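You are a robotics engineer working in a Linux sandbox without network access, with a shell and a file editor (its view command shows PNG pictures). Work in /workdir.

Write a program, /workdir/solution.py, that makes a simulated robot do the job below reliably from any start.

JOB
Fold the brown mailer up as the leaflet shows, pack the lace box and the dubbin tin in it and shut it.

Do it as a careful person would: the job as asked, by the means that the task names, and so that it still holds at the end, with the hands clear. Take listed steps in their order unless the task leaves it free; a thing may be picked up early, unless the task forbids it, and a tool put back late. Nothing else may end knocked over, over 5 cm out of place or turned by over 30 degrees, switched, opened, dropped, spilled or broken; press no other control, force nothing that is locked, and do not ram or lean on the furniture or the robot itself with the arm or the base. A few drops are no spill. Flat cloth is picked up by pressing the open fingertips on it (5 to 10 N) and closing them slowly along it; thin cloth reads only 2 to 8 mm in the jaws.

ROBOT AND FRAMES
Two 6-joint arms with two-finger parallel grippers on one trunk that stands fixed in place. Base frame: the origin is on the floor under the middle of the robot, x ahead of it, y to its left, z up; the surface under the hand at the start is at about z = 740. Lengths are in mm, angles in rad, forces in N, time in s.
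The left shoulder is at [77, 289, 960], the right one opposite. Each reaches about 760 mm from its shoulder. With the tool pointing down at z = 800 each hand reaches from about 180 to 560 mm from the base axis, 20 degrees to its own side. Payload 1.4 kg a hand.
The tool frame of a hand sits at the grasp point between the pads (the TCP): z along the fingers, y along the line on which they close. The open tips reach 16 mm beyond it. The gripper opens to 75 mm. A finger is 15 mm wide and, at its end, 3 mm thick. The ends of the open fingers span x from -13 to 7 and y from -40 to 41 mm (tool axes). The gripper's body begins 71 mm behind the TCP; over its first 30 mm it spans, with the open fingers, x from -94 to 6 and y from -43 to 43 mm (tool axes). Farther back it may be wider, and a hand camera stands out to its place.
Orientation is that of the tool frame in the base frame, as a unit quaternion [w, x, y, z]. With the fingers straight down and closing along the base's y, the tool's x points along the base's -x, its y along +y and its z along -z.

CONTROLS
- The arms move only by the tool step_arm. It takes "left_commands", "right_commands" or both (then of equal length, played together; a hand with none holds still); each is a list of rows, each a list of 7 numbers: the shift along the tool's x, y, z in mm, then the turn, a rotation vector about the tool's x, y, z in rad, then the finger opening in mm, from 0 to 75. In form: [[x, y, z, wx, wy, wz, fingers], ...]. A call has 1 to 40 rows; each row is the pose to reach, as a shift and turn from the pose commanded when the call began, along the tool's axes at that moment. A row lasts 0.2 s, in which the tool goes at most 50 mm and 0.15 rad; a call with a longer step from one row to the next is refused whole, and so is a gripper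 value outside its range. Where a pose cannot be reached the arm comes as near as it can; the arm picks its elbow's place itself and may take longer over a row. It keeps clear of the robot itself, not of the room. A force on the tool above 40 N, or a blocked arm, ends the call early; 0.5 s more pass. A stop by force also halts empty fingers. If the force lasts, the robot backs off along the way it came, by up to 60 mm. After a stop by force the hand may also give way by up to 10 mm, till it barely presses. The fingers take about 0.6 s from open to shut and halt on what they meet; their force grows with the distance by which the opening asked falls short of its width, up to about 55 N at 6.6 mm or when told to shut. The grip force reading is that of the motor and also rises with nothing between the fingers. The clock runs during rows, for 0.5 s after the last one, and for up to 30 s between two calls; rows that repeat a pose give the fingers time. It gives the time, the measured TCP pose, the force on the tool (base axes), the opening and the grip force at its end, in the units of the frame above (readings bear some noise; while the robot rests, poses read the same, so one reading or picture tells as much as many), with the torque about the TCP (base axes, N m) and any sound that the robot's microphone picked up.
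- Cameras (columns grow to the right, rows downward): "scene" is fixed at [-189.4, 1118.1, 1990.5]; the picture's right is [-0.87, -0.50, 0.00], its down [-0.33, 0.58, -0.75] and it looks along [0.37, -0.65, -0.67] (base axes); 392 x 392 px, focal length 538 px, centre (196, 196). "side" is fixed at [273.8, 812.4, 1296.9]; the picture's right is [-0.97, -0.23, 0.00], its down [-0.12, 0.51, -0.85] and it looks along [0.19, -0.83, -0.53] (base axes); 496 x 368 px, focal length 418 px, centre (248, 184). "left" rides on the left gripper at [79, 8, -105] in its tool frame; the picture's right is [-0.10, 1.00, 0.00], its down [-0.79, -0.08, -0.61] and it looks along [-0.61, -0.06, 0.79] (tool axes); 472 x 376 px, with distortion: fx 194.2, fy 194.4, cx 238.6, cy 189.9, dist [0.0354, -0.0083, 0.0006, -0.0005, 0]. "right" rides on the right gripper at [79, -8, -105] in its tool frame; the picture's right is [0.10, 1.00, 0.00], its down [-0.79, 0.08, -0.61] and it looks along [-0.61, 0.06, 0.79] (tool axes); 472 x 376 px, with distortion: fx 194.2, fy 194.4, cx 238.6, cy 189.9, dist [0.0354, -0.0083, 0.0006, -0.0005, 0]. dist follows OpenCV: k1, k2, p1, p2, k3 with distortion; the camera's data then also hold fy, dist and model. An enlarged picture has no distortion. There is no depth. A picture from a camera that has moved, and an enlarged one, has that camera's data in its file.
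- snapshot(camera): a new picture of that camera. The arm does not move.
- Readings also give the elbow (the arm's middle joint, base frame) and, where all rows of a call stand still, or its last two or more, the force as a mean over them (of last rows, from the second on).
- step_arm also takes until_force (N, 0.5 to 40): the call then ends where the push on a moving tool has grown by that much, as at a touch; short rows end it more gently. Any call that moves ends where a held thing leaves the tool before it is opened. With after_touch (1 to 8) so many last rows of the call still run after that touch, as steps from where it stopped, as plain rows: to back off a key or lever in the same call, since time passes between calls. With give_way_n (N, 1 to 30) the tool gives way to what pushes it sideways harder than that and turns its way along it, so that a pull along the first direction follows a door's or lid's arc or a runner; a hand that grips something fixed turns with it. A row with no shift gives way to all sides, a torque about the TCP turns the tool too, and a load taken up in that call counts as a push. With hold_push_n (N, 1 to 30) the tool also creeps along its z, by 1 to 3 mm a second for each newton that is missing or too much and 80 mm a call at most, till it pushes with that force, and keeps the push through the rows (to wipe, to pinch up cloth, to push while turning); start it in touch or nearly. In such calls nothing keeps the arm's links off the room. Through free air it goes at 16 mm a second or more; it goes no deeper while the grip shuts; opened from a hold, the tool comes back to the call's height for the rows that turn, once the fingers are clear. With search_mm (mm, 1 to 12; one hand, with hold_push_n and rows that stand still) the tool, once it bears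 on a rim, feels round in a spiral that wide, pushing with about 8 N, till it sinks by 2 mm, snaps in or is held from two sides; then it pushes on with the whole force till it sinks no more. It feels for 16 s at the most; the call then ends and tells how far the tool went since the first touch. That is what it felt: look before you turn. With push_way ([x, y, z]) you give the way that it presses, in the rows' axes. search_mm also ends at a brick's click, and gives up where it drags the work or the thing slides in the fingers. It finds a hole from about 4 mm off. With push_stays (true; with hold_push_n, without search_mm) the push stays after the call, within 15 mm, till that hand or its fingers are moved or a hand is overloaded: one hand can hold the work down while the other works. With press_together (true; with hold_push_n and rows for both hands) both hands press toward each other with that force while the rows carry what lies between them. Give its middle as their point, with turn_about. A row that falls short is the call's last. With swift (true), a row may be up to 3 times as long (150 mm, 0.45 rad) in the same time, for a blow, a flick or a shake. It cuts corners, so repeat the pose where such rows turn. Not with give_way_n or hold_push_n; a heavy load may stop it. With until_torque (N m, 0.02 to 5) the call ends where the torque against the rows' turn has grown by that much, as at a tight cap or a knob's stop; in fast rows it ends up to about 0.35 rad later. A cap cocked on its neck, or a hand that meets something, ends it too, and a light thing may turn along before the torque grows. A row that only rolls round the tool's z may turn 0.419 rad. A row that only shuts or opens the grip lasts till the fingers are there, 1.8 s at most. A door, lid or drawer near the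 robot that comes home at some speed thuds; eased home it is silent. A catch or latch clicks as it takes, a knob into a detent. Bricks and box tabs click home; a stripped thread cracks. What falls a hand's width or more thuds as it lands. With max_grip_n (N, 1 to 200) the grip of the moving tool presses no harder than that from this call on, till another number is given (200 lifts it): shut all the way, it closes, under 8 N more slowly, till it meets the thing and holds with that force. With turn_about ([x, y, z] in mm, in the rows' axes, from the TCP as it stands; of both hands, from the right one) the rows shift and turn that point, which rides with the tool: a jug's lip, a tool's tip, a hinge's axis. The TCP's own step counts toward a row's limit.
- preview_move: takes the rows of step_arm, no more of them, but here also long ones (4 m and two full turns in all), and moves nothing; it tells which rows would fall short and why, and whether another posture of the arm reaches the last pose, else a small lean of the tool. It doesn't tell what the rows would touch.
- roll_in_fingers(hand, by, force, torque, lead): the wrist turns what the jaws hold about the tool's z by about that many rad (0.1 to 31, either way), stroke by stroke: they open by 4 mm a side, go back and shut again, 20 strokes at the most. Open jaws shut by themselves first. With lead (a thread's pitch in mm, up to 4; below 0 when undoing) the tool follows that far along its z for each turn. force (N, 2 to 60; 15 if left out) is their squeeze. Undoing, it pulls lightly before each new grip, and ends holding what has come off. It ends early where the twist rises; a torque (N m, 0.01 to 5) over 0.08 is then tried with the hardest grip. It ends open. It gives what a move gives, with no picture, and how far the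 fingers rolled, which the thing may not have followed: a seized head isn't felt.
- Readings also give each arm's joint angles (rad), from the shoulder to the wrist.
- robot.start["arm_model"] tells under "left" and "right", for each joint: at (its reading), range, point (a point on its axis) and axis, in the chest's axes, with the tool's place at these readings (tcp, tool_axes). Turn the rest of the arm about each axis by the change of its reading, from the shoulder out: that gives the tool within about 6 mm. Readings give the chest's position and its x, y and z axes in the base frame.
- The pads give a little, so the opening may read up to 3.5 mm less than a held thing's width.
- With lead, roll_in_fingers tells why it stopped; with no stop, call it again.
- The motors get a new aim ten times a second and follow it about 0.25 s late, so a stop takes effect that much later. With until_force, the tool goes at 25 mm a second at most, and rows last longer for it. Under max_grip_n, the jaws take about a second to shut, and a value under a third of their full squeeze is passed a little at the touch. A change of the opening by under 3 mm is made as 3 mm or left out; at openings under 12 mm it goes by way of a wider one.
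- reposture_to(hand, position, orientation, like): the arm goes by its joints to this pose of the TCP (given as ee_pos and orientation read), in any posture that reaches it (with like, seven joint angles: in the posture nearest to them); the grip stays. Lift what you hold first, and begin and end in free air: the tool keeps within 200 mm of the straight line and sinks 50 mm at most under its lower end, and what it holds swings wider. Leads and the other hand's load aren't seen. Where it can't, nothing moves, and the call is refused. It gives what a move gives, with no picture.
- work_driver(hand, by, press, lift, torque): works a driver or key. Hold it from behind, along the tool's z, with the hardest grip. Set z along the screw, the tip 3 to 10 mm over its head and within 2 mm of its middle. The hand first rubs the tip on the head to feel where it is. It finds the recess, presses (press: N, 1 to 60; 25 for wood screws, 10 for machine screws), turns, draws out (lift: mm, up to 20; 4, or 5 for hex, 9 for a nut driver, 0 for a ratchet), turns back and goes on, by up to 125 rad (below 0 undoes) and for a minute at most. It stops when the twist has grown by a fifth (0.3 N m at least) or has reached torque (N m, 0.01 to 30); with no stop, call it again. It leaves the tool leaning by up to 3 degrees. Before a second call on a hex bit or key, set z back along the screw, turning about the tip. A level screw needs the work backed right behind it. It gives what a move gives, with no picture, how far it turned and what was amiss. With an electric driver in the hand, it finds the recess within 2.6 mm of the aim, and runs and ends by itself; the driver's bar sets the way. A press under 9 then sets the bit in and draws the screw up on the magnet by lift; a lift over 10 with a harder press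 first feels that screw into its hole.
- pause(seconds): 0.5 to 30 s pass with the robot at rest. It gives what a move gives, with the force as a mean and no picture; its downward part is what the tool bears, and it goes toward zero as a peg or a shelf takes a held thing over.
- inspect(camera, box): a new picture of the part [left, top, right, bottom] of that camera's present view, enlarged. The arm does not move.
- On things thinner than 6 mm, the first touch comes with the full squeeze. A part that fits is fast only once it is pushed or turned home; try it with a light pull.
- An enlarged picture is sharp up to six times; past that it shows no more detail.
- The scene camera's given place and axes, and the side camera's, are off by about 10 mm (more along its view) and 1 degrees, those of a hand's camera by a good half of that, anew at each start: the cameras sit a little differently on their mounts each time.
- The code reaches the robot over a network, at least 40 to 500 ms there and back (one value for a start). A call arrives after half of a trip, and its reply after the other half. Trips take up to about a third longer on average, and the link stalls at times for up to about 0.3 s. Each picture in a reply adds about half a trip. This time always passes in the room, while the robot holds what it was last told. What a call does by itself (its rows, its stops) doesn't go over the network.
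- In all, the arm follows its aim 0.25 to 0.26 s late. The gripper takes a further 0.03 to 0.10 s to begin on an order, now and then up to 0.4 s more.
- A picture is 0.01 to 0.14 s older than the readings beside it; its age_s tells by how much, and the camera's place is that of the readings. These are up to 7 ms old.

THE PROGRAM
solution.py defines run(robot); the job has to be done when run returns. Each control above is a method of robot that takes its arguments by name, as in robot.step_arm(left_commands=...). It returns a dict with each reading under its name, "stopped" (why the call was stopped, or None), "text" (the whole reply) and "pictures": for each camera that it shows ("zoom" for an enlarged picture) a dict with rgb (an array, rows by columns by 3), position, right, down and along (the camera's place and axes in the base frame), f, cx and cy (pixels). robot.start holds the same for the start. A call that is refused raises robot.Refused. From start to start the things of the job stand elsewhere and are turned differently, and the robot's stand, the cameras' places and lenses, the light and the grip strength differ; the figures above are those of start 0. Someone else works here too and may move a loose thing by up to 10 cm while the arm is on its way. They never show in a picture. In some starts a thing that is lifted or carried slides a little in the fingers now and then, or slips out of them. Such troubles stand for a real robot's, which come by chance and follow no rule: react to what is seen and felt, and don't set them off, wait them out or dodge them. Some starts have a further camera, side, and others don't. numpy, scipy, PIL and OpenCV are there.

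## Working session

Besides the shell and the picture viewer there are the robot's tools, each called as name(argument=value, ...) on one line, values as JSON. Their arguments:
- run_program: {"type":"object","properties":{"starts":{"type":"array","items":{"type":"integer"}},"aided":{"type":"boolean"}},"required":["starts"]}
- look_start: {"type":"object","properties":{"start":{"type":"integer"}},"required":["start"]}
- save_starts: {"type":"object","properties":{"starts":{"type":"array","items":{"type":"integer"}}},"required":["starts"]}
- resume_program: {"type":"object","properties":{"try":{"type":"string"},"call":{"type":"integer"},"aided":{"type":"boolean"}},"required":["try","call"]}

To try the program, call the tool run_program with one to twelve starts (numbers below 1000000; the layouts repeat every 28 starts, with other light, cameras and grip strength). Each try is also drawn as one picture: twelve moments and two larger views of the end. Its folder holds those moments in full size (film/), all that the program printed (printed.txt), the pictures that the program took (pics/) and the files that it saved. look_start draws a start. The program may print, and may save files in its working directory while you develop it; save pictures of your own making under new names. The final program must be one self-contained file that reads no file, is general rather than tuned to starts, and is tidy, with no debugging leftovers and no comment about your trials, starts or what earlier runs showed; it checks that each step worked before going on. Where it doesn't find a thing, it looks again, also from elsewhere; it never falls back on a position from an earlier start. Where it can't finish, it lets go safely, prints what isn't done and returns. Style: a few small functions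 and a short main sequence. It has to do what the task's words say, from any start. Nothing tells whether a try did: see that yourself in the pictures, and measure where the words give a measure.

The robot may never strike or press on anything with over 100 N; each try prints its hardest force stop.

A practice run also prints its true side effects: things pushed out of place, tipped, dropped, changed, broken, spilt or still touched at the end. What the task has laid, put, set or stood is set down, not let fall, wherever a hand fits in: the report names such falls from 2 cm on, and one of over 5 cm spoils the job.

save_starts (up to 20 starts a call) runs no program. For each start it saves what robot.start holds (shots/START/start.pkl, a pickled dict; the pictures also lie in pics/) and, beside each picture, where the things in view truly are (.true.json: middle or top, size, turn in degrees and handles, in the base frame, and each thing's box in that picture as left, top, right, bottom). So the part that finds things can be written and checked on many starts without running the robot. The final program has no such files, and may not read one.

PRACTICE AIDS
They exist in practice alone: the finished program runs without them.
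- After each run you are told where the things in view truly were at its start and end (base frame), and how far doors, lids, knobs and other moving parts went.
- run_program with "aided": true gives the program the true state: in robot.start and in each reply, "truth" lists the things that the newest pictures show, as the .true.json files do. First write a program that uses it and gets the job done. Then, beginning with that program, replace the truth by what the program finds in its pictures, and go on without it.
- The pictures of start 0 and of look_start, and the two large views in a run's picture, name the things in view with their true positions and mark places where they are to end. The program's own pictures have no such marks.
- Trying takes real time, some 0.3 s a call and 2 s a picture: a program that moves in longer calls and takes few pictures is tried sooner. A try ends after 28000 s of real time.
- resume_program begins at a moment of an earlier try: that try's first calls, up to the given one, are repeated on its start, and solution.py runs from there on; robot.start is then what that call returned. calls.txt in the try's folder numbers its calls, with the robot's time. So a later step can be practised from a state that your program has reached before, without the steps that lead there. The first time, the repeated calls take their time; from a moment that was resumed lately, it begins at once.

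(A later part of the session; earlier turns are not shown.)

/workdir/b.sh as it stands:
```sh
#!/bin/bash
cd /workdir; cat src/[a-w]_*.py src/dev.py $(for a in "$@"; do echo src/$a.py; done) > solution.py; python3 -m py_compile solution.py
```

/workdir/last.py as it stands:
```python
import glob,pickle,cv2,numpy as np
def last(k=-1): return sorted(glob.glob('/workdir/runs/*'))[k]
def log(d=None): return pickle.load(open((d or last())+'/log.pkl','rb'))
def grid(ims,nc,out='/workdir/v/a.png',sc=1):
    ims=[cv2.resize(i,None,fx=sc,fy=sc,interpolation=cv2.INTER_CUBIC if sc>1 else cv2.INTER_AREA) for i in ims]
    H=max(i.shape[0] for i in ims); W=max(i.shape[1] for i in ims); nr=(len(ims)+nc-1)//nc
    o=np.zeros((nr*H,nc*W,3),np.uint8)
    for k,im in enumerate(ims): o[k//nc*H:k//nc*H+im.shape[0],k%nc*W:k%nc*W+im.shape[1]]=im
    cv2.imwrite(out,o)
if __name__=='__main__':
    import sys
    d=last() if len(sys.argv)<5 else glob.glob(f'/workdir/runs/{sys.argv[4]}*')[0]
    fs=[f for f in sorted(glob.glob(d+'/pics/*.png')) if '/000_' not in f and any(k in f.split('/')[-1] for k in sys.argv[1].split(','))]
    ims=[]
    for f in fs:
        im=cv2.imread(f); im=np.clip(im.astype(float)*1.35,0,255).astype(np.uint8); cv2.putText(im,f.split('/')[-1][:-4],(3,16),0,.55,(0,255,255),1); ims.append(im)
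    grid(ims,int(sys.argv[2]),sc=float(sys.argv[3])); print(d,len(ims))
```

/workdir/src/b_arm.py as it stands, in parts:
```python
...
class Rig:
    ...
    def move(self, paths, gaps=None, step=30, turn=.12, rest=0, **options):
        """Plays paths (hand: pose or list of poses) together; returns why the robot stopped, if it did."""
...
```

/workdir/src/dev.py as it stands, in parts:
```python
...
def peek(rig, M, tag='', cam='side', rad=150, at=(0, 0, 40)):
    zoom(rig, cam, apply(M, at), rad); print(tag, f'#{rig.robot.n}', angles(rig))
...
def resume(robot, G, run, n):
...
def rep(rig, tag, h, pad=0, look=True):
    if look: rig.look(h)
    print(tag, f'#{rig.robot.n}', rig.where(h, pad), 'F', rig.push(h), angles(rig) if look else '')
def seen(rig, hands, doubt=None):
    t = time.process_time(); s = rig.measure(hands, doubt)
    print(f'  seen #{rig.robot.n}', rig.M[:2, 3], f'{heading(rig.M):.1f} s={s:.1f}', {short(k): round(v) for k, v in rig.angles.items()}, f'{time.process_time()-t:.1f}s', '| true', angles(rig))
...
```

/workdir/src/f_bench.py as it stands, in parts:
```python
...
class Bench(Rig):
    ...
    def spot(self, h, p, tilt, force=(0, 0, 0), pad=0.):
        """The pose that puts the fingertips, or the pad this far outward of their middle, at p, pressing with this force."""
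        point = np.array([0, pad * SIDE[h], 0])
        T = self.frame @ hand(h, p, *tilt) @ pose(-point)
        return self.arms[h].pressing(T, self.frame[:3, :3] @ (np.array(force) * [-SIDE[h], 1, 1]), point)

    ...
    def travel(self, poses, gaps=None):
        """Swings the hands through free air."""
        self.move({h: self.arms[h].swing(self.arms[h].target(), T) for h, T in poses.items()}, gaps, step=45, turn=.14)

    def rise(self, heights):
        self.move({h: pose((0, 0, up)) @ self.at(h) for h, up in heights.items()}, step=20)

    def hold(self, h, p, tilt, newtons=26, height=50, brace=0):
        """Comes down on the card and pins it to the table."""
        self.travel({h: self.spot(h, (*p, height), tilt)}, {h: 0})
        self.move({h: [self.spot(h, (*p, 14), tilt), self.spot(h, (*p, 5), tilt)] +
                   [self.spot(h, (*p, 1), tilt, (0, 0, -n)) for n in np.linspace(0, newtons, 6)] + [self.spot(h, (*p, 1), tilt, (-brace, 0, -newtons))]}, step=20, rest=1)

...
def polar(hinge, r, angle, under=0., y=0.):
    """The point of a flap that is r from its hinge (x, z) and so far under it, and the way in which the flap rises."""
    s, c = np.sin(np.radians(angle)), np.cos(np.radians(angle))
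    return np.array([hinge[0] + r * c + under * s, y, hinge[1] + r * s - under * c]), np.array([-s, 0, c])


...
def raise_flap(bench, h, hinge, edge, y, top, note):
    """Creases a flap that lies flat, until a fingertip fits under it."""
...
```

View /workdir/v/a.png

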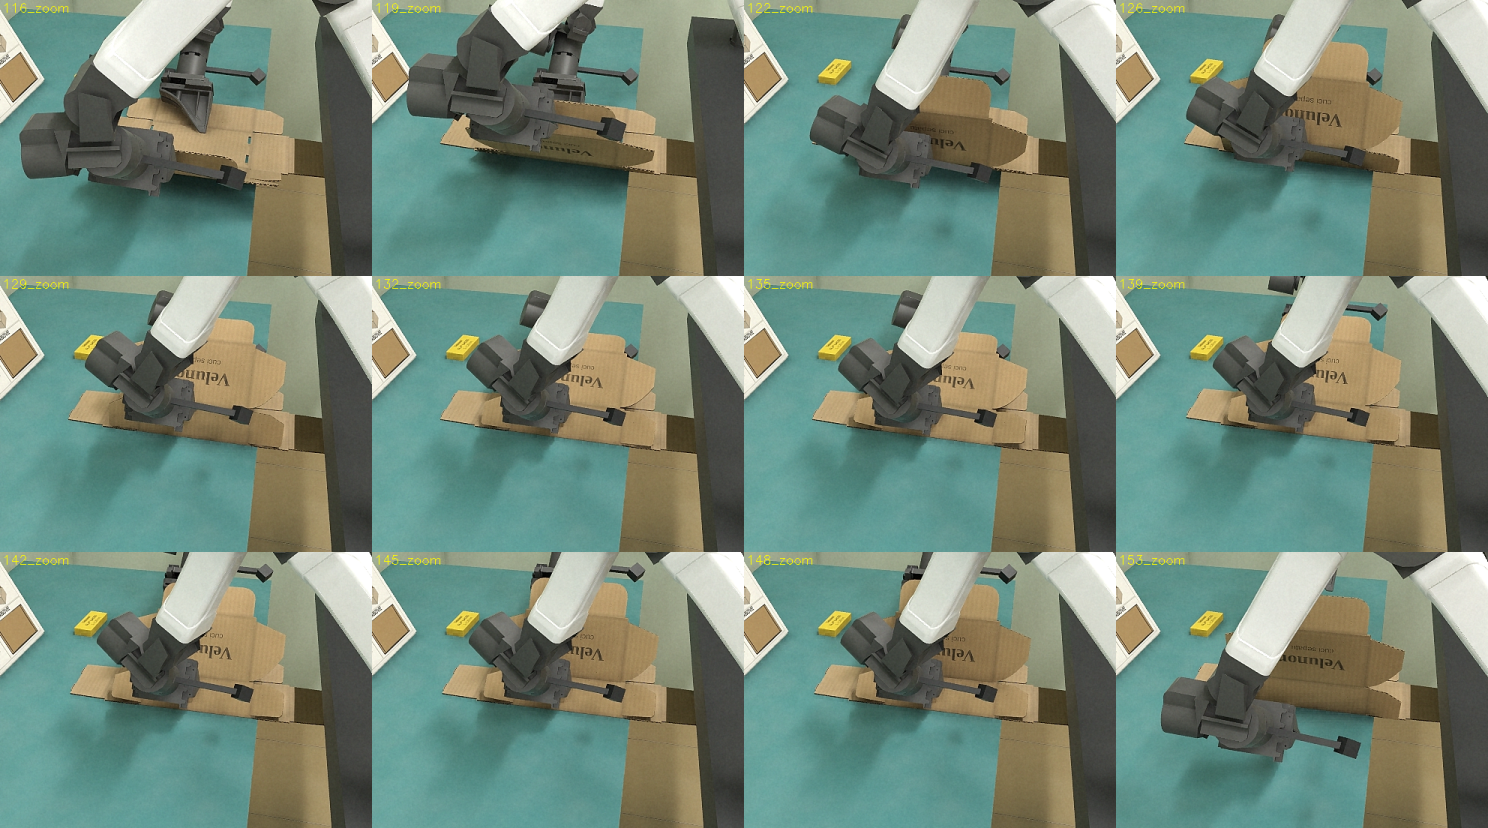

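```bash
cd /workdir && ls runs/032_start0; sed -n '118,127p' runs/032_start0/calls.txt; cat > src/x9b.py <<'E'
def main(robot, G):
    b, M = resume(robot, G, '032', 121); h, a = L, (53,)
    def lid(d):
        p, n = polar((0, 21), 100, d); return b.spot(R, (-p[0] + 4, 0, p[2]), (55,), (n[0] * 3, 0, -n[2] * 3))
    for t in (0, 3, 15):
        b.move({R: lid(92)}, step=10, rest=2)
        if t: robot.pause(seconds=t)
        rep(b, f'bent {t}', R)
        b.move({R: b.spot(R, (130, 0, 100), (50,))}, step=30, rest=2); rep(b, 'free', R)
    robot.pause(seconds=15); rep(b, 'free', R)
E
./b.sh x9b
```

```text
calls.txt
film
film.png
log.pkl
pics
printed.txt
solution.py
118 163.7 s step_arm
119 163.8 s snapshot
120 163.9 s inspect
121 165.3 s step_arm
122 165.4 s snapshot
123 165.5 s inspect
124 167.2 s step_arm
125 172.2 s step_arm
126 172.3 s snapshot
127 172.4 s inspect
```

resume_program(try="032_start0", call=121, aided=true)

```text
start 0: the program ran to its end; ended at 215 s after 16 calls; force stops 0; side effects: mailer back is still touched; picture: runs/033_start0/film.png
truly, at the start (base frame, mm): brown mailer middle [411.0, -49.0, 741.0], turned -98.0 degrees; lace box middle [647.0, -268.0, 748.0], turned -96.0 degrees; brown mailer inside top [415.0, -50.0, 743.0], turned -98.0 degrees; dubbin tin middle [428.0, 370.0, 749.0], turned 167.0 degrees; brown mailer left front ear middle [340.0, 84.0, 741.0], turned to -0.0 degrees (shut 90.0, open 0.0); brown mailer left wall top middle [435.0, 114.0, 741.0], turned to 0.0 degrees (shut 90.0, open 0.0); brown mailer left outer wall middle [430.0, 80.0, 741.0], turned to -0.0 degrees (shut 90.0, open 0.0); brown mailer left inner wall middle [440.0, 148.0, 741.0], turned to 0.0 degrees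 (shut 90.0, open 0.0); brown mailer front wall middle [322.0, -36.0, 741.0], turned to 0.0 degrees (shut 90.0, open 0.0); brown mailer left back ear middle [517.0, 58.0, 741.0], turned to 0.0 degrees (shut 90.0, open 0.0); brown mailer back wall middle [501.0, -62.0, 741.0], turned to -0.0 degrees (shut 90.0, open 0.0); brown mailer right front ear middle [305.0, -156.0, 741.0], turned to -0.0 degrees (shut 90.0, open 0.0); brown mailer right inner wall middle [382.0, -246.0, 741.0], turned to 0.0 degrees (shut 90.0, open 0.0); brown mailer left lid wing middle [605.0, 34.0, 741.0], turned to 0.0 degrees (shut 90.0, open 0.0); brown mailer right outer wall middle [392.0, -178.0, 741.0], turned to -0.0 degrees (shut 90.0, open 0.0); brown mailer right wall top middle [387.0, -212.0, 741.0], turned to 0.0 degrees (shut 90.0, open 0.0)
truly, at the end (base frame, mm): brown mailer middle [371.0, -47.0, 741.0], turned 1.0 degrees; lace box middle [647.0, -268.0, 748.0], turned -96.0 degrees; brown mailer inside top [371.0, -43.0, 743.0], turned 1.0 degrees; dubbin tin middle [428.0, 370.0, 749.0], turned 167.0 degrees; brown mailer back wall middle [370.0, -13.0, 761.0], turned to 141.8 degrees (shut 90.0, open 0.0); brown mailer tuck flap middle [372.0, -135.0, 884.0], turned to 19.0 degrees (shut 90.0, open 0.0); brown mailer lid middle [371.0, -74.0, 825.0], turned to -12.2 degrees (shut 90.0, open 0.0); brown mailer front wall middle [372.0, -136.0, 752.0], turned to 19.9 degrees (shut 90.0, open 0.0); brown mailer right back ear middle [491.0, -7.0, 765.0], turned to -13.5 degrees (shut 90.0, open 0.0); brown mailer left back ear middle [250.0, -9.0, 765.0], turned to -13.5 degrees (shut 90.0, open 0.0); brown mailer right lid wing middle [481.0, -74.0, 825.0], turned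 to 0.1 degrees (shut 90.0, open 0.0); brown mailer left lid wing middle [261.0, -76.0, 825.0], turned to 0.1 degrees (shut 90.0, open 0.0); brown mailer right outer wall middle [501.0, -46.0, 742.0], turned to 0.1 degrees (shut 90.0, open 0.0); brown mailer left outer wall middle [241.0, -49.0, 742.0], turned to 0.1 degrees (shut 90.0, open 0.0); brown mailer left front ear middle [250.0, -136.0, 752.0], turned to 0.0 degrees (shut 90.0, open 0.0); brown mailer right front ear middle [493.0, -133.0, 752.0], turned to 0.0 degrees (shut 90.0, open 0.0)
truly, parts that move: brown mailer left front ear turns from 90 (shut) to 0 (open) degrees: -0 at the start, -0 to -0 on the way, 0 at the end; brown mailer left wall top turns from 90 (shut) to 0 (open) degrees: 0 at the start, 0 to 0 on the way, -0 at the end; brown mailer left outer wall turns from 90 (shut) to 0 (open) degrees: -0 at the start, -0 to 0.1 on the way, 0.1 at the end; brown mailer left inner wall turns from 90 (shut) to 0 (open) degrees: 0 at the start, 0 to 0 on the way, 0 at the end; brown mailer front wall turns from 90 (shut) to 0 (open) degrees: 0 at the start, 0 to 19.9 on the way, 19.9 at the end; brown mailer left back ear turns from 90 (shut) to 0 (open) degrees: 0 at the start, -19.5 to 0.2 on the way, -13.5 at the end; brown mailer back wall turns from 90 (shut) to 0 (open) degrees: -0 at the start, -0 to 143.9 on the way, 141.8 at the end; brown mailer right front ear turns from 90 (shut) to 0 (open) degrees: -0 at the start, -0 to -0 on the way, 0 at the end
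bent 0 #123 [  7.5  -2.4 120.8] F [-1.9  0.9 -0.5] M[371.0, -47.0, 741.0],1.0,t0 bw=140 fw=20 l=-47 lbe=-12 rbe=-12 tf=19
free #125 [127.3  -0.4  99.8] F [-0.   1.4 -0. ] M[371.0, -47.0, 741.0],1.0,t0 bw=141 fw=20 l=-7 lbe=-12 rbe=-12 tf=19
bent 3 #128 [  6.3  -0.8 121.2] F [-2.2  0.6  0.4] M[371.0, -47.0, 741.0],1.0,t0 bw=141 fw=20 l=-48 lbe=-12 rbe=-12 tf=19
free #130 [128.7   0.5 100.2] F [-0.2  1.3  0.2] M[371.0, -47.0, 741.0],1.0,t0 bw=141 fw=20 l=-11 lbe=-12 rbe=-12 tf=19
bent 15 #133 [  7.2  -0.4 121.3] F [-2.2  0.6 -0.9] M[371.0, -47.0, 741.0],1.0,t0 bw=141 fw=20 l=-48 lbe=-13 rbe=-13 tf=19
free #135 [127.2  -1.7 100.8] F [-0.4 -0.5 -0.4] M[371.0, -47.0, 741.0],1.0,t0 bw=141 fw=20 l=-12 lbe=-13 rbe=-13 tf=19
free #137 [127.2  -1.7 100.8] F [-0.4 -0.5 -0.4] M[371.0, -47.0, 741.0],1.0,t0 bw=142 fw=20 l=-12 lbe=-14 rbe=-14 tf=19
```

```bash
cd /workdir
cat > src/x10.py <<'E'
def sweep(b, h, points, y=0, tilt=(53,), hinge=(59, -1.5), moment=260, rest=0):
    path = []
    for r, d, *m in points:
        p, n = polar(hinge, r, d, 4.5 if d > 15 else 0, y); path.append(b.spot(h, p, tilt, n * (m[0] if m else moment) / r))
    b.move({h: path}, step=8, rest=rest)
def main(robot, G):
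    b, M = resume(robot, G, '031', 52); pk = lambda: peek(b, b.M, rad=200, at=(0, 30, 60))
    a = (50,)
    b.move({R: [b.spot(R, (140, -25, 30), a, pad=37.5)]}); b.move({R: b.spot(R, (140, -25, 25), a)}, {R: 0})
    b.move({R: [b.spot(R, p, a) for p in ((130, -25, 5), (112, -25, 5))]}, step=8); rep(b, 'in', R)
    sweep(b, R, [(48, d) for d in (25, 40, 55)], -25, a); rep(b, '55', R)
    sweep(b, R, [(48, d) for d in (70, 85, 100, 115, 130, 145)], -25, a); rep(b, '145', R)
    sweep(b, R, [(48, 155, 700)], -25, a, rest=10); rep(b, '155', R); rep(b, ' L', L, 0, False); pk()
    sweep(b, R, [(48, d, 0) for d in (145, 125, 105, 85, 65)], -25, a)
    b.move({R: b.spot(R, (150, -25, 90), (30,))}); b.rise({L: 90}); seen(b, (L, R), {'front': 40}); pk()
    b.travel({L: b.spot(L, (300, -30, 130), (15,)), R: b.spot(R, (100, 0, 130), (30,))})
    b.hold(R, (-140, 0), (35,), 28, 110, 6); rep(b, 'hold', R, 0, False)
    raise_flap(b, L, 236.4, 293.5, 0, 60, lambda t: 0)
    b.move({R: b.spot(R, (-100, 0, 120), (25,))}); seen(b, (L, R), {'front': 5, 'tuck': 15})
    b.hold(R, (32, 0), (5, 20), height=100); rep(b, 'hold', R); pk()
    h, a = L, (53,)
    b.travel({h: b.spot(h, (305, 0, 40), a)}, {h: 0})
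    b.move({h: [b.spot(h, (300, 0, 3), a), b.spot(h, (282, 0, 3), a)]}, step=8)
    sweep(b, h, ((222, 3), (218, 8), (210, 15), (200, 25), (190, 35), (186, 45), (184, 58), (182, 70)), rest=3); rep(b, '70', L); pk()
    b.move({h: [b.spot(h, p, a) for p in ((180, 0, 145), (230, 0, 95), (220, 0, 30), (170, 0, 8), (143, 0, 6))]}, step=20); rep(b, 'low', L); pk()
    sweep(b, h, [(50, 38), (50, 50), (50, 62)]); rep(b, '62', L)
    sweep(b, h, [(50, d) for d in (75, 90, 105, 120)]); rep(b, '120', L); pk()
    sweep(b, h, [(50, d, 500) for d in (133, 145)]); rep(b, '145', L); pk()
    sweep(b, h, [(50, 155, 900)], rest=10); rep(b, '155', L); rep(b, ' R', R, 0, False); pk()
    sweep(b, h, [(50, d, 0) for d in (145, 125, 105, 85, 65)]); b.move({h: b.spot(h, (170, 0, 40), a)}, rest=2)
    b.rise({R: 110}); rep(b, 'off', L); pk()
E
./b.sh x10
```

```text
(no output)
```

resume_program(try="031_start0", call=52, aided=true)

```text
start 0: the program ran to its end; ended at 184 s after 65 calls; force stops 1, the hardest at 40 N; side effects: none; picture: runs/034_start0/film.png
truly, at the start (base frame, mm): brown mailer middle [411.0, -49.0, 741.0], turned -98.0 degrees; lace box middle [647.0, -268.0, 748.0], turned -96.0 degrees; brown mailer inside top [415.0, -50.0, 743.0], turned -98.0 degrees; dubbin tin middle [428.0, 370.0, 749.0], turned 167.0 degrees; brown mailer left front ear middle [340.0, 84.0, 741.0], turned to -0.0 degrees (shut 90.0, open 0.0); brown mailer left wall top middle [435.0, 114.0, 741.0], turned to 0.0 degrees (shut 90.0, open 0.0); brown mailer left outer wall middle [430.0, 80.0, 741.0], turned to -0.0 degrees (shut 90.0, open 0.0); brown mailer left inner wall middle [440.0, 148.0, 741.0], turned to 0.0 degrees (shut 90.0, open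 0.0); brown mailer front wall middle [322.0, -36.0, 741.0], turned to 0.0 degrees (shut 90.0, open 0.0); brown mailer left back ear middle [517.0, 58.0, 741.0], turned to 0.0 degrees (shut 90.0, open 0.0); brown mailer back wall middle [501.0, -62.0, 741.0], turned to -0.0 degrees (shut 90.0, open 0.0); brown mailer right front ear middle [305.0, -156.0, 741.0], turned to -0.0 degrees (shut 90.0, open 0.0); brown mailer right inner wall middle [382.0, -246.0, 741.0], turned to 0.0 degrees (shut 90.0, open 0.0); brown mailer left lid wing middle [605.0, 34.0, 741.0], turned to 0.0 degrees (shut 90.0, open 0.0); brown mailer right outer wall middle [392.0, -178.0, 741.0], turned to -0.0 degrees (shut 90.0, open 0.0); brown mailer right wall top middle [387.0, -212.0, 741.0], turned to 0.0 degrees (shut 90.0, open 0.0)
truly, at the end (base frame, mm): brown mailer middle [372.0, -62.0, 741.0], turned -3.0 degrees; lace box middle [647.0, -268.0, 748.0], turned -96.0 degrees; brown mailer inside top [372.0, -58.0, 743.0], turned -3.0 degrees; dubbin tin middle [428.0, 370.0, 749.0], turned 167.0 degrees; brown mailer lid middle [379.0, 86.0, 822.0], turned to 0.2 degrees (shut 90.0, open 0.0); brown mailer tuck flap middle [381.0, 142.0, 885.0], turned to 19.6 degrees (shut 90.0, open 0.0); brown mailer left lid wing middle [268.0, 92.0, 822.0], turned to 0.1 degrees (shut 90.0, open 0.0); brown mailer front wall middle [369.0, -125.0, 773.0], turned to 83.4 degrees (shut 90.0, open 0.0); brown mailer back wall middle [376.0, 20.0, 763.0], turned to 41.7 degrees (shut 90.0, open 0.0); brown mailer right lid wing middle [489.0, 82.0, 822.0], turned to 0.1 degrees (shut 90.0, open 0.0); brown mailer left back ear middle [254.0, 25.0, 762.0], turned to 0.2 degrees (shut 90.0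, open 0.0); brown mailer right front ear middle [488.0, -140.0, 770.0], turned to -21.1 degrees (shut 90.0, open 0.0); brown mailer right back ear middle [497.0, 13.0, 762.0], turned to 0.2 degrees (shut 90.0, open 0.0); brown mailer left front ear middle [249.0, -129.0, 770.0], turned to -21.1 degrees (shut 90.0, open 0.0); brown mailer right outer wall middle [501.0, -68.0, 742.0], turned to 0.1 degrees (shut 90.0, open 0.0); brown mailer left outer wall middle [242.0, -56.0, 742.0], turned to 0.0 degrees (shut 90.0, open 0.0)
truly, parts that move: brown mailer left front ear turns from 90 (shut) to 0 (open) degrees: -0 at the start, -47.6 to -0 on the way, -21.1 at the end; brown mailer left wall top turns from 90 (shut) to 0 (open) degrees: 0 at the start, 0 to 0 on the way, -0 at the end; brown mailer left outer wall turns from 90 (shut) to 0 (open) degrees: -0 at the start, -0.1 to 0.2 on the way, 0 at the end; brown mailer left inner wall turns from 90 (shut) to 0 (open) degrees: 0 at the start, 0 to 0 on the way, -0 at the end; brown mailer front wall turns from 90 (shut) to 0 (open) degrees: 0 at the start, 0 to 152 on the way, 83.4 at the end; brown mailer left back ear turns from 90 (shut) to 0 (open) degrees: 0 at the start, 0 to 0.2 on the way, 0.2 at the end; brown mailer back wall turns from 90 (shut) to 0 (open) degrees: -0 at the start, -0.1 to 94.6 on the way, 41.7 at the end; brown mailer right front ear turns from 90 (shut) to 0 (open) degrees: -0 at the start, -47.6 to -0 on the way, -21.1 at the end
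in #56 [113.3 -23.5   3. ] F [ 0.2 -1.3 -0. ] M[375.0, -39.0, 741.0],0.0,t0 fw=24
55 #58 [ 90.8 -24.2  33.6] F [-3.4 -1.4  4.1] M[375.0, -39.0, 741.0],0.0,t0 fw=51
145 #60 [ 24.2 -25.   30.9] F [-7.5 -1.2 -5.1] M[375.0, -39.0, 741.0],0.0,t0 fw=138 lfe=-6 rfe=-6
155 #62 [ 17.3 -25.6  21.9] F [ -7.5   0.4 -10.1] M[375.0, -39.0, 741.0],0.0,t0 fw=152 lfe=-47 rfe=-47
 L #62 [ 28.1 -21.    1.9] F [ -8.8  -2.5 -25.8] 
 #63 M[375.0, -39.0, 741.0],0.0,t0 fw=152 lfe=-48 rfe=-48
  seen #68 [371.4 -29. ] 0.4 s=1.3 {'f': 86} 0.5s | true M[373.0, -36.0, 742.0],-1.0,t0 fw=84 lfe=-21 rfe=-21
 #69 M[373.0, -36.0, 742.0],-1.0,t0 fw=84 lfe=-21 rfe=-21
hold #72 [-142.1   -4.     2.2] F [-10.3  -1.2 -27.9] 
  seen #89 [372.8 -32.8] 0.1 s=1.4 {'f': 81, 't': 29} 0.8s | true M[372.0, -43.0, 742.0],0.0,t0 fw=84 lfe=-21 tf=26
hold #92 [32.1 -2.7 -0.5] F [ -2.2   1.1 -31.4] M[372.0, -43.0, 741.0],0.0,t0 fw=84 lfe=-21 rfe=-21 tf=26
 #93 M[372.0, -43.0, 741.0],0.0,t0 fw=84 lfe=-21 rfe=-21 tf=26
70 #97 [125.9  -0.4 166.6] F [-1.5  0.4  1.2] M[372.0, -43.0, 741.0],0.0,t0 bw=59 fw=84 l=12 lfe=-21 rfe=-21 tf=29
 #98 M[372.0, -43.0, 741.0],0.0,t0 bw=59 fw=84 l=12 lfe=-21 rfe=-21 tf=29
STOP 99 stopped in row 17 (right hand): the force on the tool passed its limit at 40 N (the readings are from after the stop); the commanded pose is now the measured one
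low #100 [145.3  11.8  11.5] F [-0.1 -0.5 -0.4] M[372.0, -48.0, 741.0],-2.0,t0 bw=32 fw=84 l=4 lfe=-21 rfe=-21 tf=26
 #101 M[372.0, -48.0, 741.0],-2.0,t0 bw=32 fw=84 l=4 lfe=-21 rfe=-21 tf=26
62 #103 [79.6 16.6 61.2] F [-12.4   0.2 -13.5] M[372.0, -53.0, 741.0],-4.0,t0 bw=63 fw=84 l=-6 lfe=-21 rfe=-21 tf=24
120 #105 [43.7 -2.7 36.3] F [-8.4  0.1 -1.8] M[372.0, -53.0, 741.0],-4.0,t0 bw=95 fw=84 l=-6 lfe=-21 rfe=-21 tf=20
 #106 M[372.0, -53.0, 741.0],-4.0,t0 bw=95 fw=84 l=-6 lfe=-21 rfe=-21 tf=20
145 #108 [37.8 -7.4  8.1] F [-12.8   1.4  -4. ] M[372.0, -62.0, 741.0],-3.0,t0 bw=90 fw=83 l=-2 lfe=-21 rfe=-21
 #109 M[372.0, -62.0, 741.0],-3.0,t0 bw=90 fw=83 l=-2 lfe=-21 rfe=-21
155 #111 [37.3 -8.  -1.5] F [-16.8  -0.2 -14.1] M[372.0, -62.0, 741.0],-3.0,t0 bw=68 fw=83 lfe=-21 rfe=-21
 R #111 [37.8  0.6  4.1] F [ -2.7   1.5 -20.2] 
 #112 M[372.0, -62.0, 741.0],-3.0,t0 bw=68 fw=83 lfe=-21 rfe=-21
off #116 [169.3  -0.9  37.8] F [ 0.1  1.  -0.7] M[372.0, -62.0, 741.0],-3.0,t0 bw=42 fw=83 lfe=-21 rfe=-21 tf=20
 #117 M[372.0, -62.0, 741.0],-3.0,t0 bw=42 fw=83 lfe=-21 rfe=-21 tf=20
```

```bash
cd /workdir && python3 last.py zoom 4 .75 && python3 - <<'E'
from last import *
d=log()
for e in d['log']:
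    if 90<=e['n']<=104 and e['name']=='step_arm': r=e['r']; print(e['n'], r['time'], r['right_ee_pos'], r['right_contact_force'], r['right_wrist_torque'], r['left_ee_pos'], r['left_contact_force'])
E
```

```text
/workdir/runs/034_start0 9
90 145.6 [368.4, -74.4, 854.9] [-0.5, 1.1, 0.3] [0.07, 0.01, -0.04] [374.8, 245.6, 862.7] [0.1, -0.3, -0.3]
91 148.9 [361.8, -78.8, 750.3] [-1.1, -2.2, 31.4] [0.05, 0.0, 0.0] [375.0, 245.8, 862.8] [-0.8, -1.3, -0.2]
94 150.9 [361.8, -78.8, 750.3] [-2.4, -1.7, 31.9] [0.05, 0.02, 0.01] [379.1, 280.4, 794.8] [0.2, -1.0, 0.4]
95 153.1 [361.8, -78.9, 750.3] [-2.0, -1.8, 31.2] [0.02, -0.02, 0.0] [375.7, 256.6, 756.5] [0.0, 0.9, -1.3]
96 161.3 [361.8, -78.9, 750.3] [-1.7, -2.3, 31.1] [0.04, 0.01, -0.01] [374.2, 97.0, 926.0] [-0.4, 1.5, -1.2]
99 165.9 [367.3, -77.5, 756.7] [-2.2, -1.4, 15.3] [-0.02, 0.0, 0.0] [385.6, 117.3, 767.8] [0.5, 0.1, 0.4]
102 169.1 [366.5, -79.8, 756.9] [-2.1, -2.4, 17.5] [-0.03, 0.05, 0.03] [387.5, 50.9, 815.8] [-0.2, 12.4, 13.5]
104 171.4 [366.4, -79.8, 756.9] [-2.4, -2.6, 18.2] [-0.04, 0.04, 0.01] [368.8, 12.3, 795.6] [-0.1, 8.4, 1.8]
```

View /workdir/v/a.png

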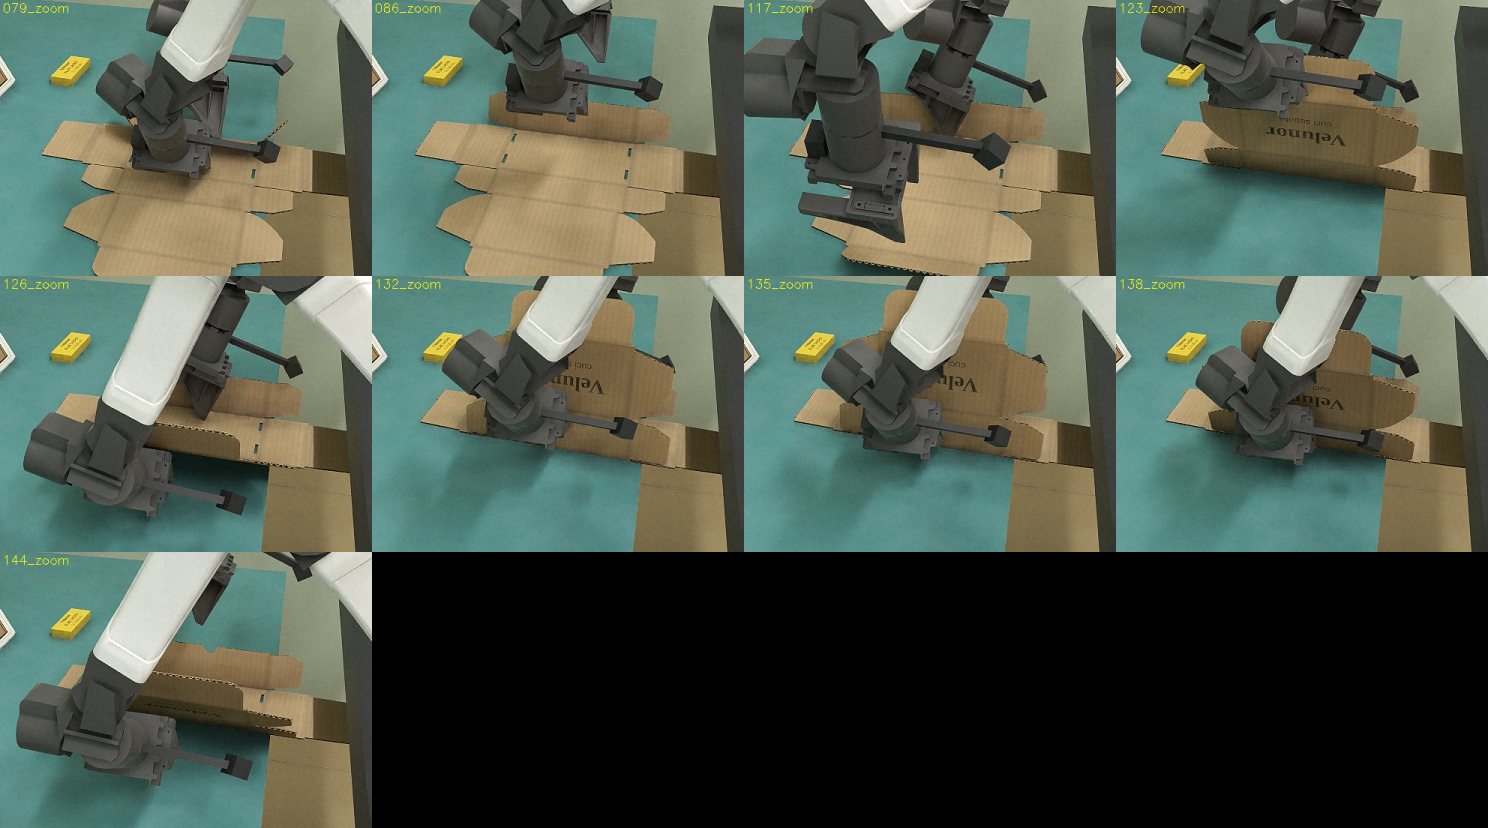

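```bash
cd /workdir && cat > src/x10b.py <<'E'
def main(robot, G):
    b, M = resume(robot, G, '034', 96); pk = lambda: peek(b, b.M, rad=200, at=(0, 100, 60))
    h, a = L, (53,)
    for p in ((180, 0, 145), (230, 0, 95), (220, 0, 30), (195, 0, 19), (170, 0, 8), (156, 0, 7), (143, 0, 6)):
        b.move({h: [b.spot(h, p, a)]}, step=20); rep(b, str(p), L); rep(b, ' R', R, 0, False); pk()
        if b.reply['stopped']: print(b.reply['text'])
E
./b.sh x10b
```

```text
(no output)
```

resume_program(try="034_start0", call=96, aided=true)

```text
start 0: the program ran to its end; ended at 171 s after 21 calls; force stops 0; side effects: mailer is still touched; mailer lid is still touched; picture: runs/035_start0/film.png
truly, at the start (base frame, mm): brown mailer middle [411.0, -49.0, 741.0], turned -98.0 degrees; lace box middle [647.0, -268.0, 748.0], turned -96.0 degrees; brown mailer inside top [415.0, -50.0, 743.0], turned -98.0 degrees; dubbin tin middle [428.0, 370.0, 749.0], turned 167.0 degrees; brown mailer left front ear middle [340.0, 84.0, 741.0], turned to -0.0 degrees (shut 90.0, open 0.0); brown mailer left wall top middle [435.0, 114.0, 741.0], turned to 0.0 degrees (shut 90.0, open 0.0); brown mailer left outer wall middle [430.0, 80.0, 741.0], turned to -0.0 degrees (shut 90.0, open 0.0); brown mailer left inner wall middle [440.0, 148.0, 741.0], turned to 0.0 degrees (shut 90.0, open 0.0); brown mailer front wall middle [322.0, -36.0, 741.0], turned to 0.0 degrees (shut 90.0, open 0.0); brown mailer left back ear middle [517.0, 58.0, 741.0], turned to 0.0 degrees (shut 90.0, open 0.0); brown mailer back wall middle [501.0, -62.0, 741.0], turned to -0.0 degrees (shut 90.0, open 0.0); brown mailer right front ear middle [305.0, -156.0, 741.0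], turned to -0.0 degrees (shut 90.0, open 0.0); brown mailer right inner wall middle [382.0, -246.0, 741.0], turned to 0.0 degrees (shut 90.0, open 0.0); brown mailer left lid wing middle [605.0, 34.0, 741.0], turned to 0.0 degrees (shut 90.0, open 0.0); brown mailer right outer wall middle [392.0, -178.0, 741.0], turned to -0.0 degrees (shut 90.0, open 0.0); brown mailer right wall top middle [387.0, -212.0, 741.0], turned to 0.0 degrees (shut 90.0, open 0.0)
truly, at the end (base frame, mm): brown mailer middle [372.0, -46.0, 741.0], turned -2.0 degrees; lace box middle [647.0, -268.0, 748.0], turned -96.0 degrees; brown mailer inside top [372.0, -42.0, 743.0], turned -2.0 degrees; dubbin tin middle [428.0, 370.0, 749.0], turned 167.0 degrees; brown mailer front wall middle [370.0, -108.0, 773.0], turned to 83.7 degrees (shut 90.0, open 0.0); brown mailer lid middle [378.0, 113.0, 809.0], turned to 4.2 degrees (shut 90.0, open 0.0); brown mailer back wall middle [375.0, 40.0, 758.0], turned to 31.8 degrees (shut 90.0, open 0.0); brown mailer right lid wing middle [488.0, 110.0, 809.0], turned to 0.1 degrees (shut 90.0, open 0.0); brown mailer tuck flap middle [380.0, 172.0, 867.0], turned to 26.2 degrees (shut 90.0, open 0.0); brown mailer left front ear middle [251.0, -114.0, 770.0], turned to -21.1 degrees (shut 90.0, open 0.0); brown mailer left lid wing middle [267.0, 117.0, 809.0], turned to 0.1 degrees (shut 90.0, open 0.0); brown mailer left outer wall middle [242.0, -42.0, 742.0], turned to 0.2 degrees (shut 90.0, open 0.0); brown mailer right front ear middle [489.0, -122.0, 770.0], turned to -21.1 degrees (shut 90.0, open 0.0); brown mailer right outer wall middle [502.0, -50.0, 742.0], turned to 0.0 degrees (shut 90.0, open 0.0); brown mailer right back ear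 middle [496.0, 35.0, 758.0], turned to 0.2 degrees (shut 90.0, open 0.0); brown mailer left back ear middle [254.0, 43.0, 757.0], turned to 0.2 degrees (shut 90.0, open 0.0)
truly, parts that move: brown mailer left front ear turns from 90 (shut) to 0 (open) degrees: -0 at the start, -47.6 to -0 on the way, -21.1 at the end; brown mailer left wall top turns from 90 (shut) to 0 (open) degrees: 0 at the start, 0 to 0 on the way, -0 at the end; brown mailer left outer wall turns from 90 (shut) to 0 (open) degrees: -0 at the start, -0.1 to 0.2 on the way, 0.2 at the end; brown mailer left inner wall turns from 90 (shut) to 0 (open) degrees: 0 at the start, 0 to 0 on the way, -0 at the end; brown mailer front wall turns from 90 (shut) to 0 (open) degrees: 0 at the start, 0 to 152 on the way, 83.7 at the end; brown mailer left back ear turns from 90 (shut) to 0 (open) degrees: 0 at the start, 0 to 0.2 on the way, 0.2 at the end; brown mailer back wall turns from 90 (shut) to 0 (open) degrees: -0 at the start, -0.1 to 58.9 on the way, 31.8 at the end; brown mailer right front ear turns from 90 (shut) to 0 (open) degrees: -0 at the start, -47.6 to -0 on the way, -21.1 at the end
(180, 0, 145) #98 [180.7   0.9 143.4] F [-0.7  0.3 -0.1] M[372.0, -43.0, 741.0],0.0,t0 bw=44 fw=84 l=6 lfe=-21 rfe=-21 tf=28
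 R #98 [31.9 -3.  -0.6] F [ -1.6   1.6 -31.1] 
 #99 M[372.0, -43.0, 741.0],0.0,t0 bw=44 fw=84 l=6 lfe=-21 rfe=-21 tf=28
(230, 0, 95) #101 [230.   -0.8  95.2] F [ 0.8  1.7 -0.4] M[372.0, -43.0, 741.0],0.0,t0 bw=27 fw=84 l=1 lfe=-21 rfe=-21 tf=26
 R #101 [32.5 -3.5 -0.9] F [ -2.5   2.3 -30.9] 
 #102 M[372.0, -43.0, 741.0],0.0,t0 bw=27 fw=84 l=1 lfe=-21 rfe=-21 tf=26
(220, 0, 30) #104 [222.1   1.2  28.7] F [-0.3 -0.7 -0.5] M[372.0, -43.0, 741.0],0.0,t0 bw=24 fw=84 l=1 lfe=-21 rfe=-21 tf=26
 R #104 [32.3 -3.4 -0.9] F [ -1.9   2.2 -30.4] 
 #105 M[372.0, -43.0, 741.0],0.0,t0 bw=24 fw=84 l=1 lfe=-21 rfe=-21 tf=26
(195, 0, 19) #107 [197.3   0.6  18.1] F [-1.4  0.3 -0.4] M[372.0, -43.0, 741.0],0.0,t0 bw=24 fw=84 l=1 lfe=-21 rfe=-21 tf=26
 R #107 [32.  -3.1 -0.7] F [ -1.5   1.8 -30.8] 
 #108 M[372.0, -43.0, 741.0],0.0,t0 bw=24 fw=84 l=1 lfe=-21 rfe=-21 tf=26
(170, 0, 8) #110 [172.    1.1   8.5] F [-1.4 -0.7 -1. ] M[372.0, -43.0, 741.0],0.0,t0 bw=28 fw=84 l=2 lfe=-21 rfe=-21 tf=26
 R #110 [31.5 -2.9 -0.5] F [ -0.7   1.7 -31.2] 
 #111 M[372.0, -43.0, 741.0],0.0,t0 bw=28 fw=84 l=2 lfe=-21 rfe=-21 tf=26
(156, 0, 7) #113 [159.1   0.3   7.4] F [-3.8  2.3 -1.5] M[372.0, -43.0, 741.0],0.0,t0 bw=31 fw=84 l=2 lfe=-21 rfe=-21 tf=26
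 R #113 [31.7 -3.3 -0.5] F [ -1.    2.5 -31.8] 
 #114 M[372.0, -43.0, 741.0],0.0,t0 bw=31 fw=84 l=2 lfe=-21 rfe=-21 tf=26
(143, 0, 6) #116 [147.7   9.3  11.4] F [-11.8   0.1  -7.8] M[372.0, -46.0, 741.0],-2.0,t0 bw=32 fw=84 l=4 lfe=-21 rfe=-21 tf=26
 R #116 [34.6 -3.7 -1.2] F [ -2.1   2.5 -30.3] 
 #117 M[372.0, -46.0, 741.0],-2.0,t0 bw=32 fw=84 l=4 lfe=-21 rfe=-21 tf=26
```

```bash
cd /workdir
cat > src/x11.py <<'E'
def sweep(b, h, points, y=0, tilt=(53,), hinge=(59, -1.5), moment=260, rest=0, step=8):
    path = []
    for r, d, *m in points:
        p, n = polar(hinge, r, d, 4.5 if d > 15 else 0, y); path.append(b.spot(h, p, tilt, n * (m[0] if m else moment) / r))
    b.move({h: path}, step=step, rest=rest)
def main(robot, G):
    b, M = resume(robot, G, '031', 90); b.angles = {'front': 18, 'tuck': 25}; pk = lambda: peek(b, b.M, rad=200, at=(0, 30, 60))
    h, a = L, (53,)
    sweep(b, h, ((222, 3), (218, 8), (210, 15), (200, 25), (192, 35), (188, 45), (187, 58), (186, 70), (186, 82), (185, 95)), step=14); rep(b, '95', L)
    sweep(b, h, ((185, 108), (184, 122)), rest=8, step=14); rep(b, '122', L); pk()
    sweep(b, h, [(188, d, 0) for d in (105, 88, 70, 55)], step=25)
    b.move({h: [b.spot(h, p, a) for p in ((190, 0, 110), (150, 0, 30), (115, 0, 22))]}, step=20); rep(b, 'low', L); pk()
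    sweep(b, h, [(50, d, 0) for d in (45, 55)] + [(50, d) for d in (65, 78, 90, 105, 120)]); rep(b, '120', L)
    sweep(b, h, [(50, 133, 300), (50, 146, 450)], rest=2); rep(b, '146', L); pk()
    b.move({R: [b.spot(R, (35, 0, 3), (55,)), b.spot(R, (50, 0, 25), (55,)), b.spot(R, (75, 0, 70), (55,))]}, step=10); rep(b, 'up', R)
    path = []
    for d in (140, 125, 110, 98):
        p, n = polar((0, 21), 100, d); path.append(b.spot(R, (-p[0] + 4, 0, p[2]), (55,), (n[0] * 3, 0, -n[2] * 3)))
    b.move({R: path}, step=15, rest=8); rep(b, f'lid {d}', R); pk()
    b.move({R: b.spot(R, (170, 0, 120), (45,))})
    sweep(b, h, [(50, d, 0) for d in (140, 120, 100, 80, 60)]); b.move({h: b.spot(h, (170, 0, 40), a)}, step=20); rep(b, 'off', L); pk()
    b.move({h: b.spot(h, (230, -30, 150), (25,))}); seen(b, (L, R), {'back': 40, 'lid': 15, 'front': 5, 'tuck': 8})
E
./b.sh x11
```

```text
(no output)
```

resume_program(try="031_start0", call=90, aided=true)

```text
start 0: the program ran to its end; ended at 174 s after 27 calls; force stops 0; side effects: none; picture: runs/036_start0/film.png
truly, at the start (base frame, mm): brown mailer middle [411.0, -49.0, 741.0], turned -98.0 degrees; lace box middle [647.0, -268.0, 748.0], turned -96.0 degrees; brown mailer inside top [415.0, -50.0, 743.0], turned -98.0 degrees; dubbin tin middle [428.0, 370.0, 749.0], turned 167.0 degrees; brown mailer left front ear middle [340.0, 84.0, 741.0], turned to -0.0 degrees (shut 90.0, open 0.0); brown mailer left wall top middle [435.0, 114.0, 741.0], turned to 0.0 degrees (shut 90.0, open 0.0); brown mailer left outer wall middle [430.0, 80.0, 741.0], turned to -0.0 degrees (shut 90.0, open 0.0); brown mailer left inner wall middle [440.0, 148.0, 741.0], turned to 0.0 degrees (shut 90.0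, open 0.0); brown mailer front wall middle [322.0, -36.0, 741.0], turned to 0.0 degrees (shut 90.0, open 0.0); brown mailer left back ear middle [517.0, 58.0, 741.0], turned to 0.0 degrees (shut 90.0, open 0.0); brown mailer back wall middle [501.0, -62.0, 741.0], turned to -0.0 degrees (shut 90.0, open 0.0); brown mailer right front ear middle [305.0, -156.0, 741.0], turned to -0.0 degrees (shut 90.0, open 0.0); brown mailer right inner wall middle [382.0, -246.0, 741.0], turned to 0.0 degrees (shut 90.0, open 0.0); brown mailer left lid wing middle [605.0, 34.0, 741.0], turned to 0.0 degrees (shut 90.0, open 0.0); brown mailer right outer wall middle [392.0, -178.0, 741.0], turned to -0.0 degrees (shut 90.0, open 0.0); brown mailer right wall top middle [387.0, -212.0, 741.0], turned to 0.0 degrees (shut 90.0, open 0.0)
truly, at the end (base frame, mm): brown mailer middle [371.0, -65.0, 742.0], turned 2.0 degrees; lace box middle [647.0, -268.0, 748.0], turned -96.0 degrees; brown mailer inside top [371.0, -61.0, 743.0], turned 2.0 degrees; dubbin tin middle [428.0, 370.0, 749.0], turned 167.0 degrees; brown mailer front wall middle [374.0, -154.0, 751.0], turned to 18.1 degrees (shut 90.0, open 0.0); brown mailer tuck flap middle [367.0, 62.0, 934.0], turned to 19.3 degrees (shut 90.0, open 0.0); brown mailer lid middle [367.0, 35.0, 854.0], turned to -9.8 degrees (shut 90.0, open 0.0); brown mailer left front ear middle [253.0, -157.0, 751.0], turned to 0.0 degrees (shut 90.0, open 0.0); brown mailer right front ear middle [495.0, -149.0, 751.0], turned to 0.0 degrees (shut 90.0, open 0.0); brown mailer left lid wing middle [257.0, 31.0, 855.0], turned to 0.1 degrees (shut 90.0, open 0.0); brown mailer right lid wing middle [478.0, 39.0, 855.0], turned to 0.1 degrees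 (shut 90.0, open 0.0); brown mailer left outer wall middle [241.0, -70.0, 741.0], turned to -0.1 degrees (shut 90.0, open 0.0); brown mailer back wall middle [369.0, 2.0, 772.0], turned to 74.7 degrees (shut 90.0, open 0.0); brown mailer right outer wall middle [501.0, -61.0, 742.0], turned to 0.0 degrees (shut 90.0, open 0.0); brown mailer left wall top middle [206.0, -71.0, 741.0], turned to -0.0 degrees (shut 90.0, open 0.0); brown mailer left back ear middle [247.0, -2.0, 770.0], turned to -1.3 degrees (shut 90.0, open 0.0)
truly, parts that move: brown mailer left front ear turns from 90 (shut) to 0 (open) degrees: -0 at the start, -0 to -0 on the way, 0 at the end; brown mailer left wall top turns from 90 (shut) to 0 (open) degrees: 0 at the start, 0 to 0 on the way, -0 at the end; brown mailer left outer wall turns from 90 (shut) to 0 (open) degrees: -0 at the start, -0.1 to 0.1 on the way, -0.1 at the end; brown mailer left inner wall turns from 90 (shut) to 0 (open) degrees: 0 at the start, 0 to 0 on the way, 0 at the end; brown mailer front wall turns from 90 (shut) to 0 (open) degrees: 0 at the start, 0 to 18.2 on the way, 18.1 at the end; brown mailer left back ear turns from 90 (shut) to 0 (open) degrees: 0 at the start, -6.7 to 0.2 on the way, -1.3 at the end; brown mailer back wall turns from 90 (shut) to 0 (open) degrees: -0 at the start, -0 to 138.2 on the way, 74.7 at the end; brown mailer right front ear turns from 90 (shut) to 0 (open) degrees: -0 at the start, -0 to -0 on the way, 0 at the end
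95 #92 [ 47.3  -0.8 184.9] F [-1.7  1.9  0.1] M[372.0, -38.0, 741.0],0.0,t0 bw=84 fw=18 l=10 tf=28
122 #94 [-35.7  -1.7 160.1] F [-1.4  1.1 -0.9] M[372.0, -38.0, 741.0],0.0,t0 bw=113 fw=18 l=9 tf=28
 #95 M[372.0, -38.0, 741.0],0.0,t0 bw=113 fw=18 l=9 tf=28
low #98 [114.2  -0.5  24.1] F [ 0.7  1.  -0.8] M[372.0, -38.0, 741.0],0.0,t0 bw=54 fw=18 l=1 tf=26
 #99 M[372.0, -38.0, 741.0],0.0,t0 bw=54 fw=18 l=1 tf=26
120 #101 [39.8 -1.7 43.1] F [-2.5  2.1 -1.8] M[372.0, -38.0, 741.0],0.0,t0 bw=110 fw=18 l=1 tf=26
146 #103 [20.9 -0.8 30.2] F [-3.9 -0.2 -5.4] M[372.0, -38.0, 741.0],0.0,t0 bw=138 fw=18 l=1 lbe=-7 rbe=-7 tf=26
 #104 M[372.0, -38.0, 741.0],0.0,t0 bw=138 fw=18 l=1 lbe=-7 rbe=-7 tf=26
up #106 [76.3  1.2 65.4] F [-0.   0.1  2.4] M[372.0, -40.0, 741.0],0.0,t0 bw=138 fw=18 l=-3 lbe=-6 rbe=-6 tf=20
lid 98 #108 [ 18.4  -1.8 121.5] F [-4.4 -0.4 -1.2] M[371.0, -42.0, 741.0],0.0,t0 bw=134 fw=18 l=-27 lbe=-1 rbe=-1 tf=32
 #109 M[371.0, -42.0, 741.0],0.0,t0 bw=134 fw=18 l=-27 lbe=-1 rbe=-1 tf=32
off #113 [170.    0.   40.2] F [ 0.5  1.3 -0.6] M[371.0, -65.0, 742.0],2.0,t0 bw=75 fw=18 l=-10 lbe=-1 rbe=-1 tf=19
 #114 M[371.0, -65.0, 742.0],2.0,t0 bw=75 fw=18 l=-10 lbe=-1 rbe=-1 tf=19
  seen #117 [367.6 -50.9] 2.7 s=1.3 {'f': 11, 't': 36, 'b': 85, 'l': -25} 0.8s | true M[371.0, -65.0, 742.0],2.0,t0 bw=75 fw=18 l=-10 lbe=-1 tf=19
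```

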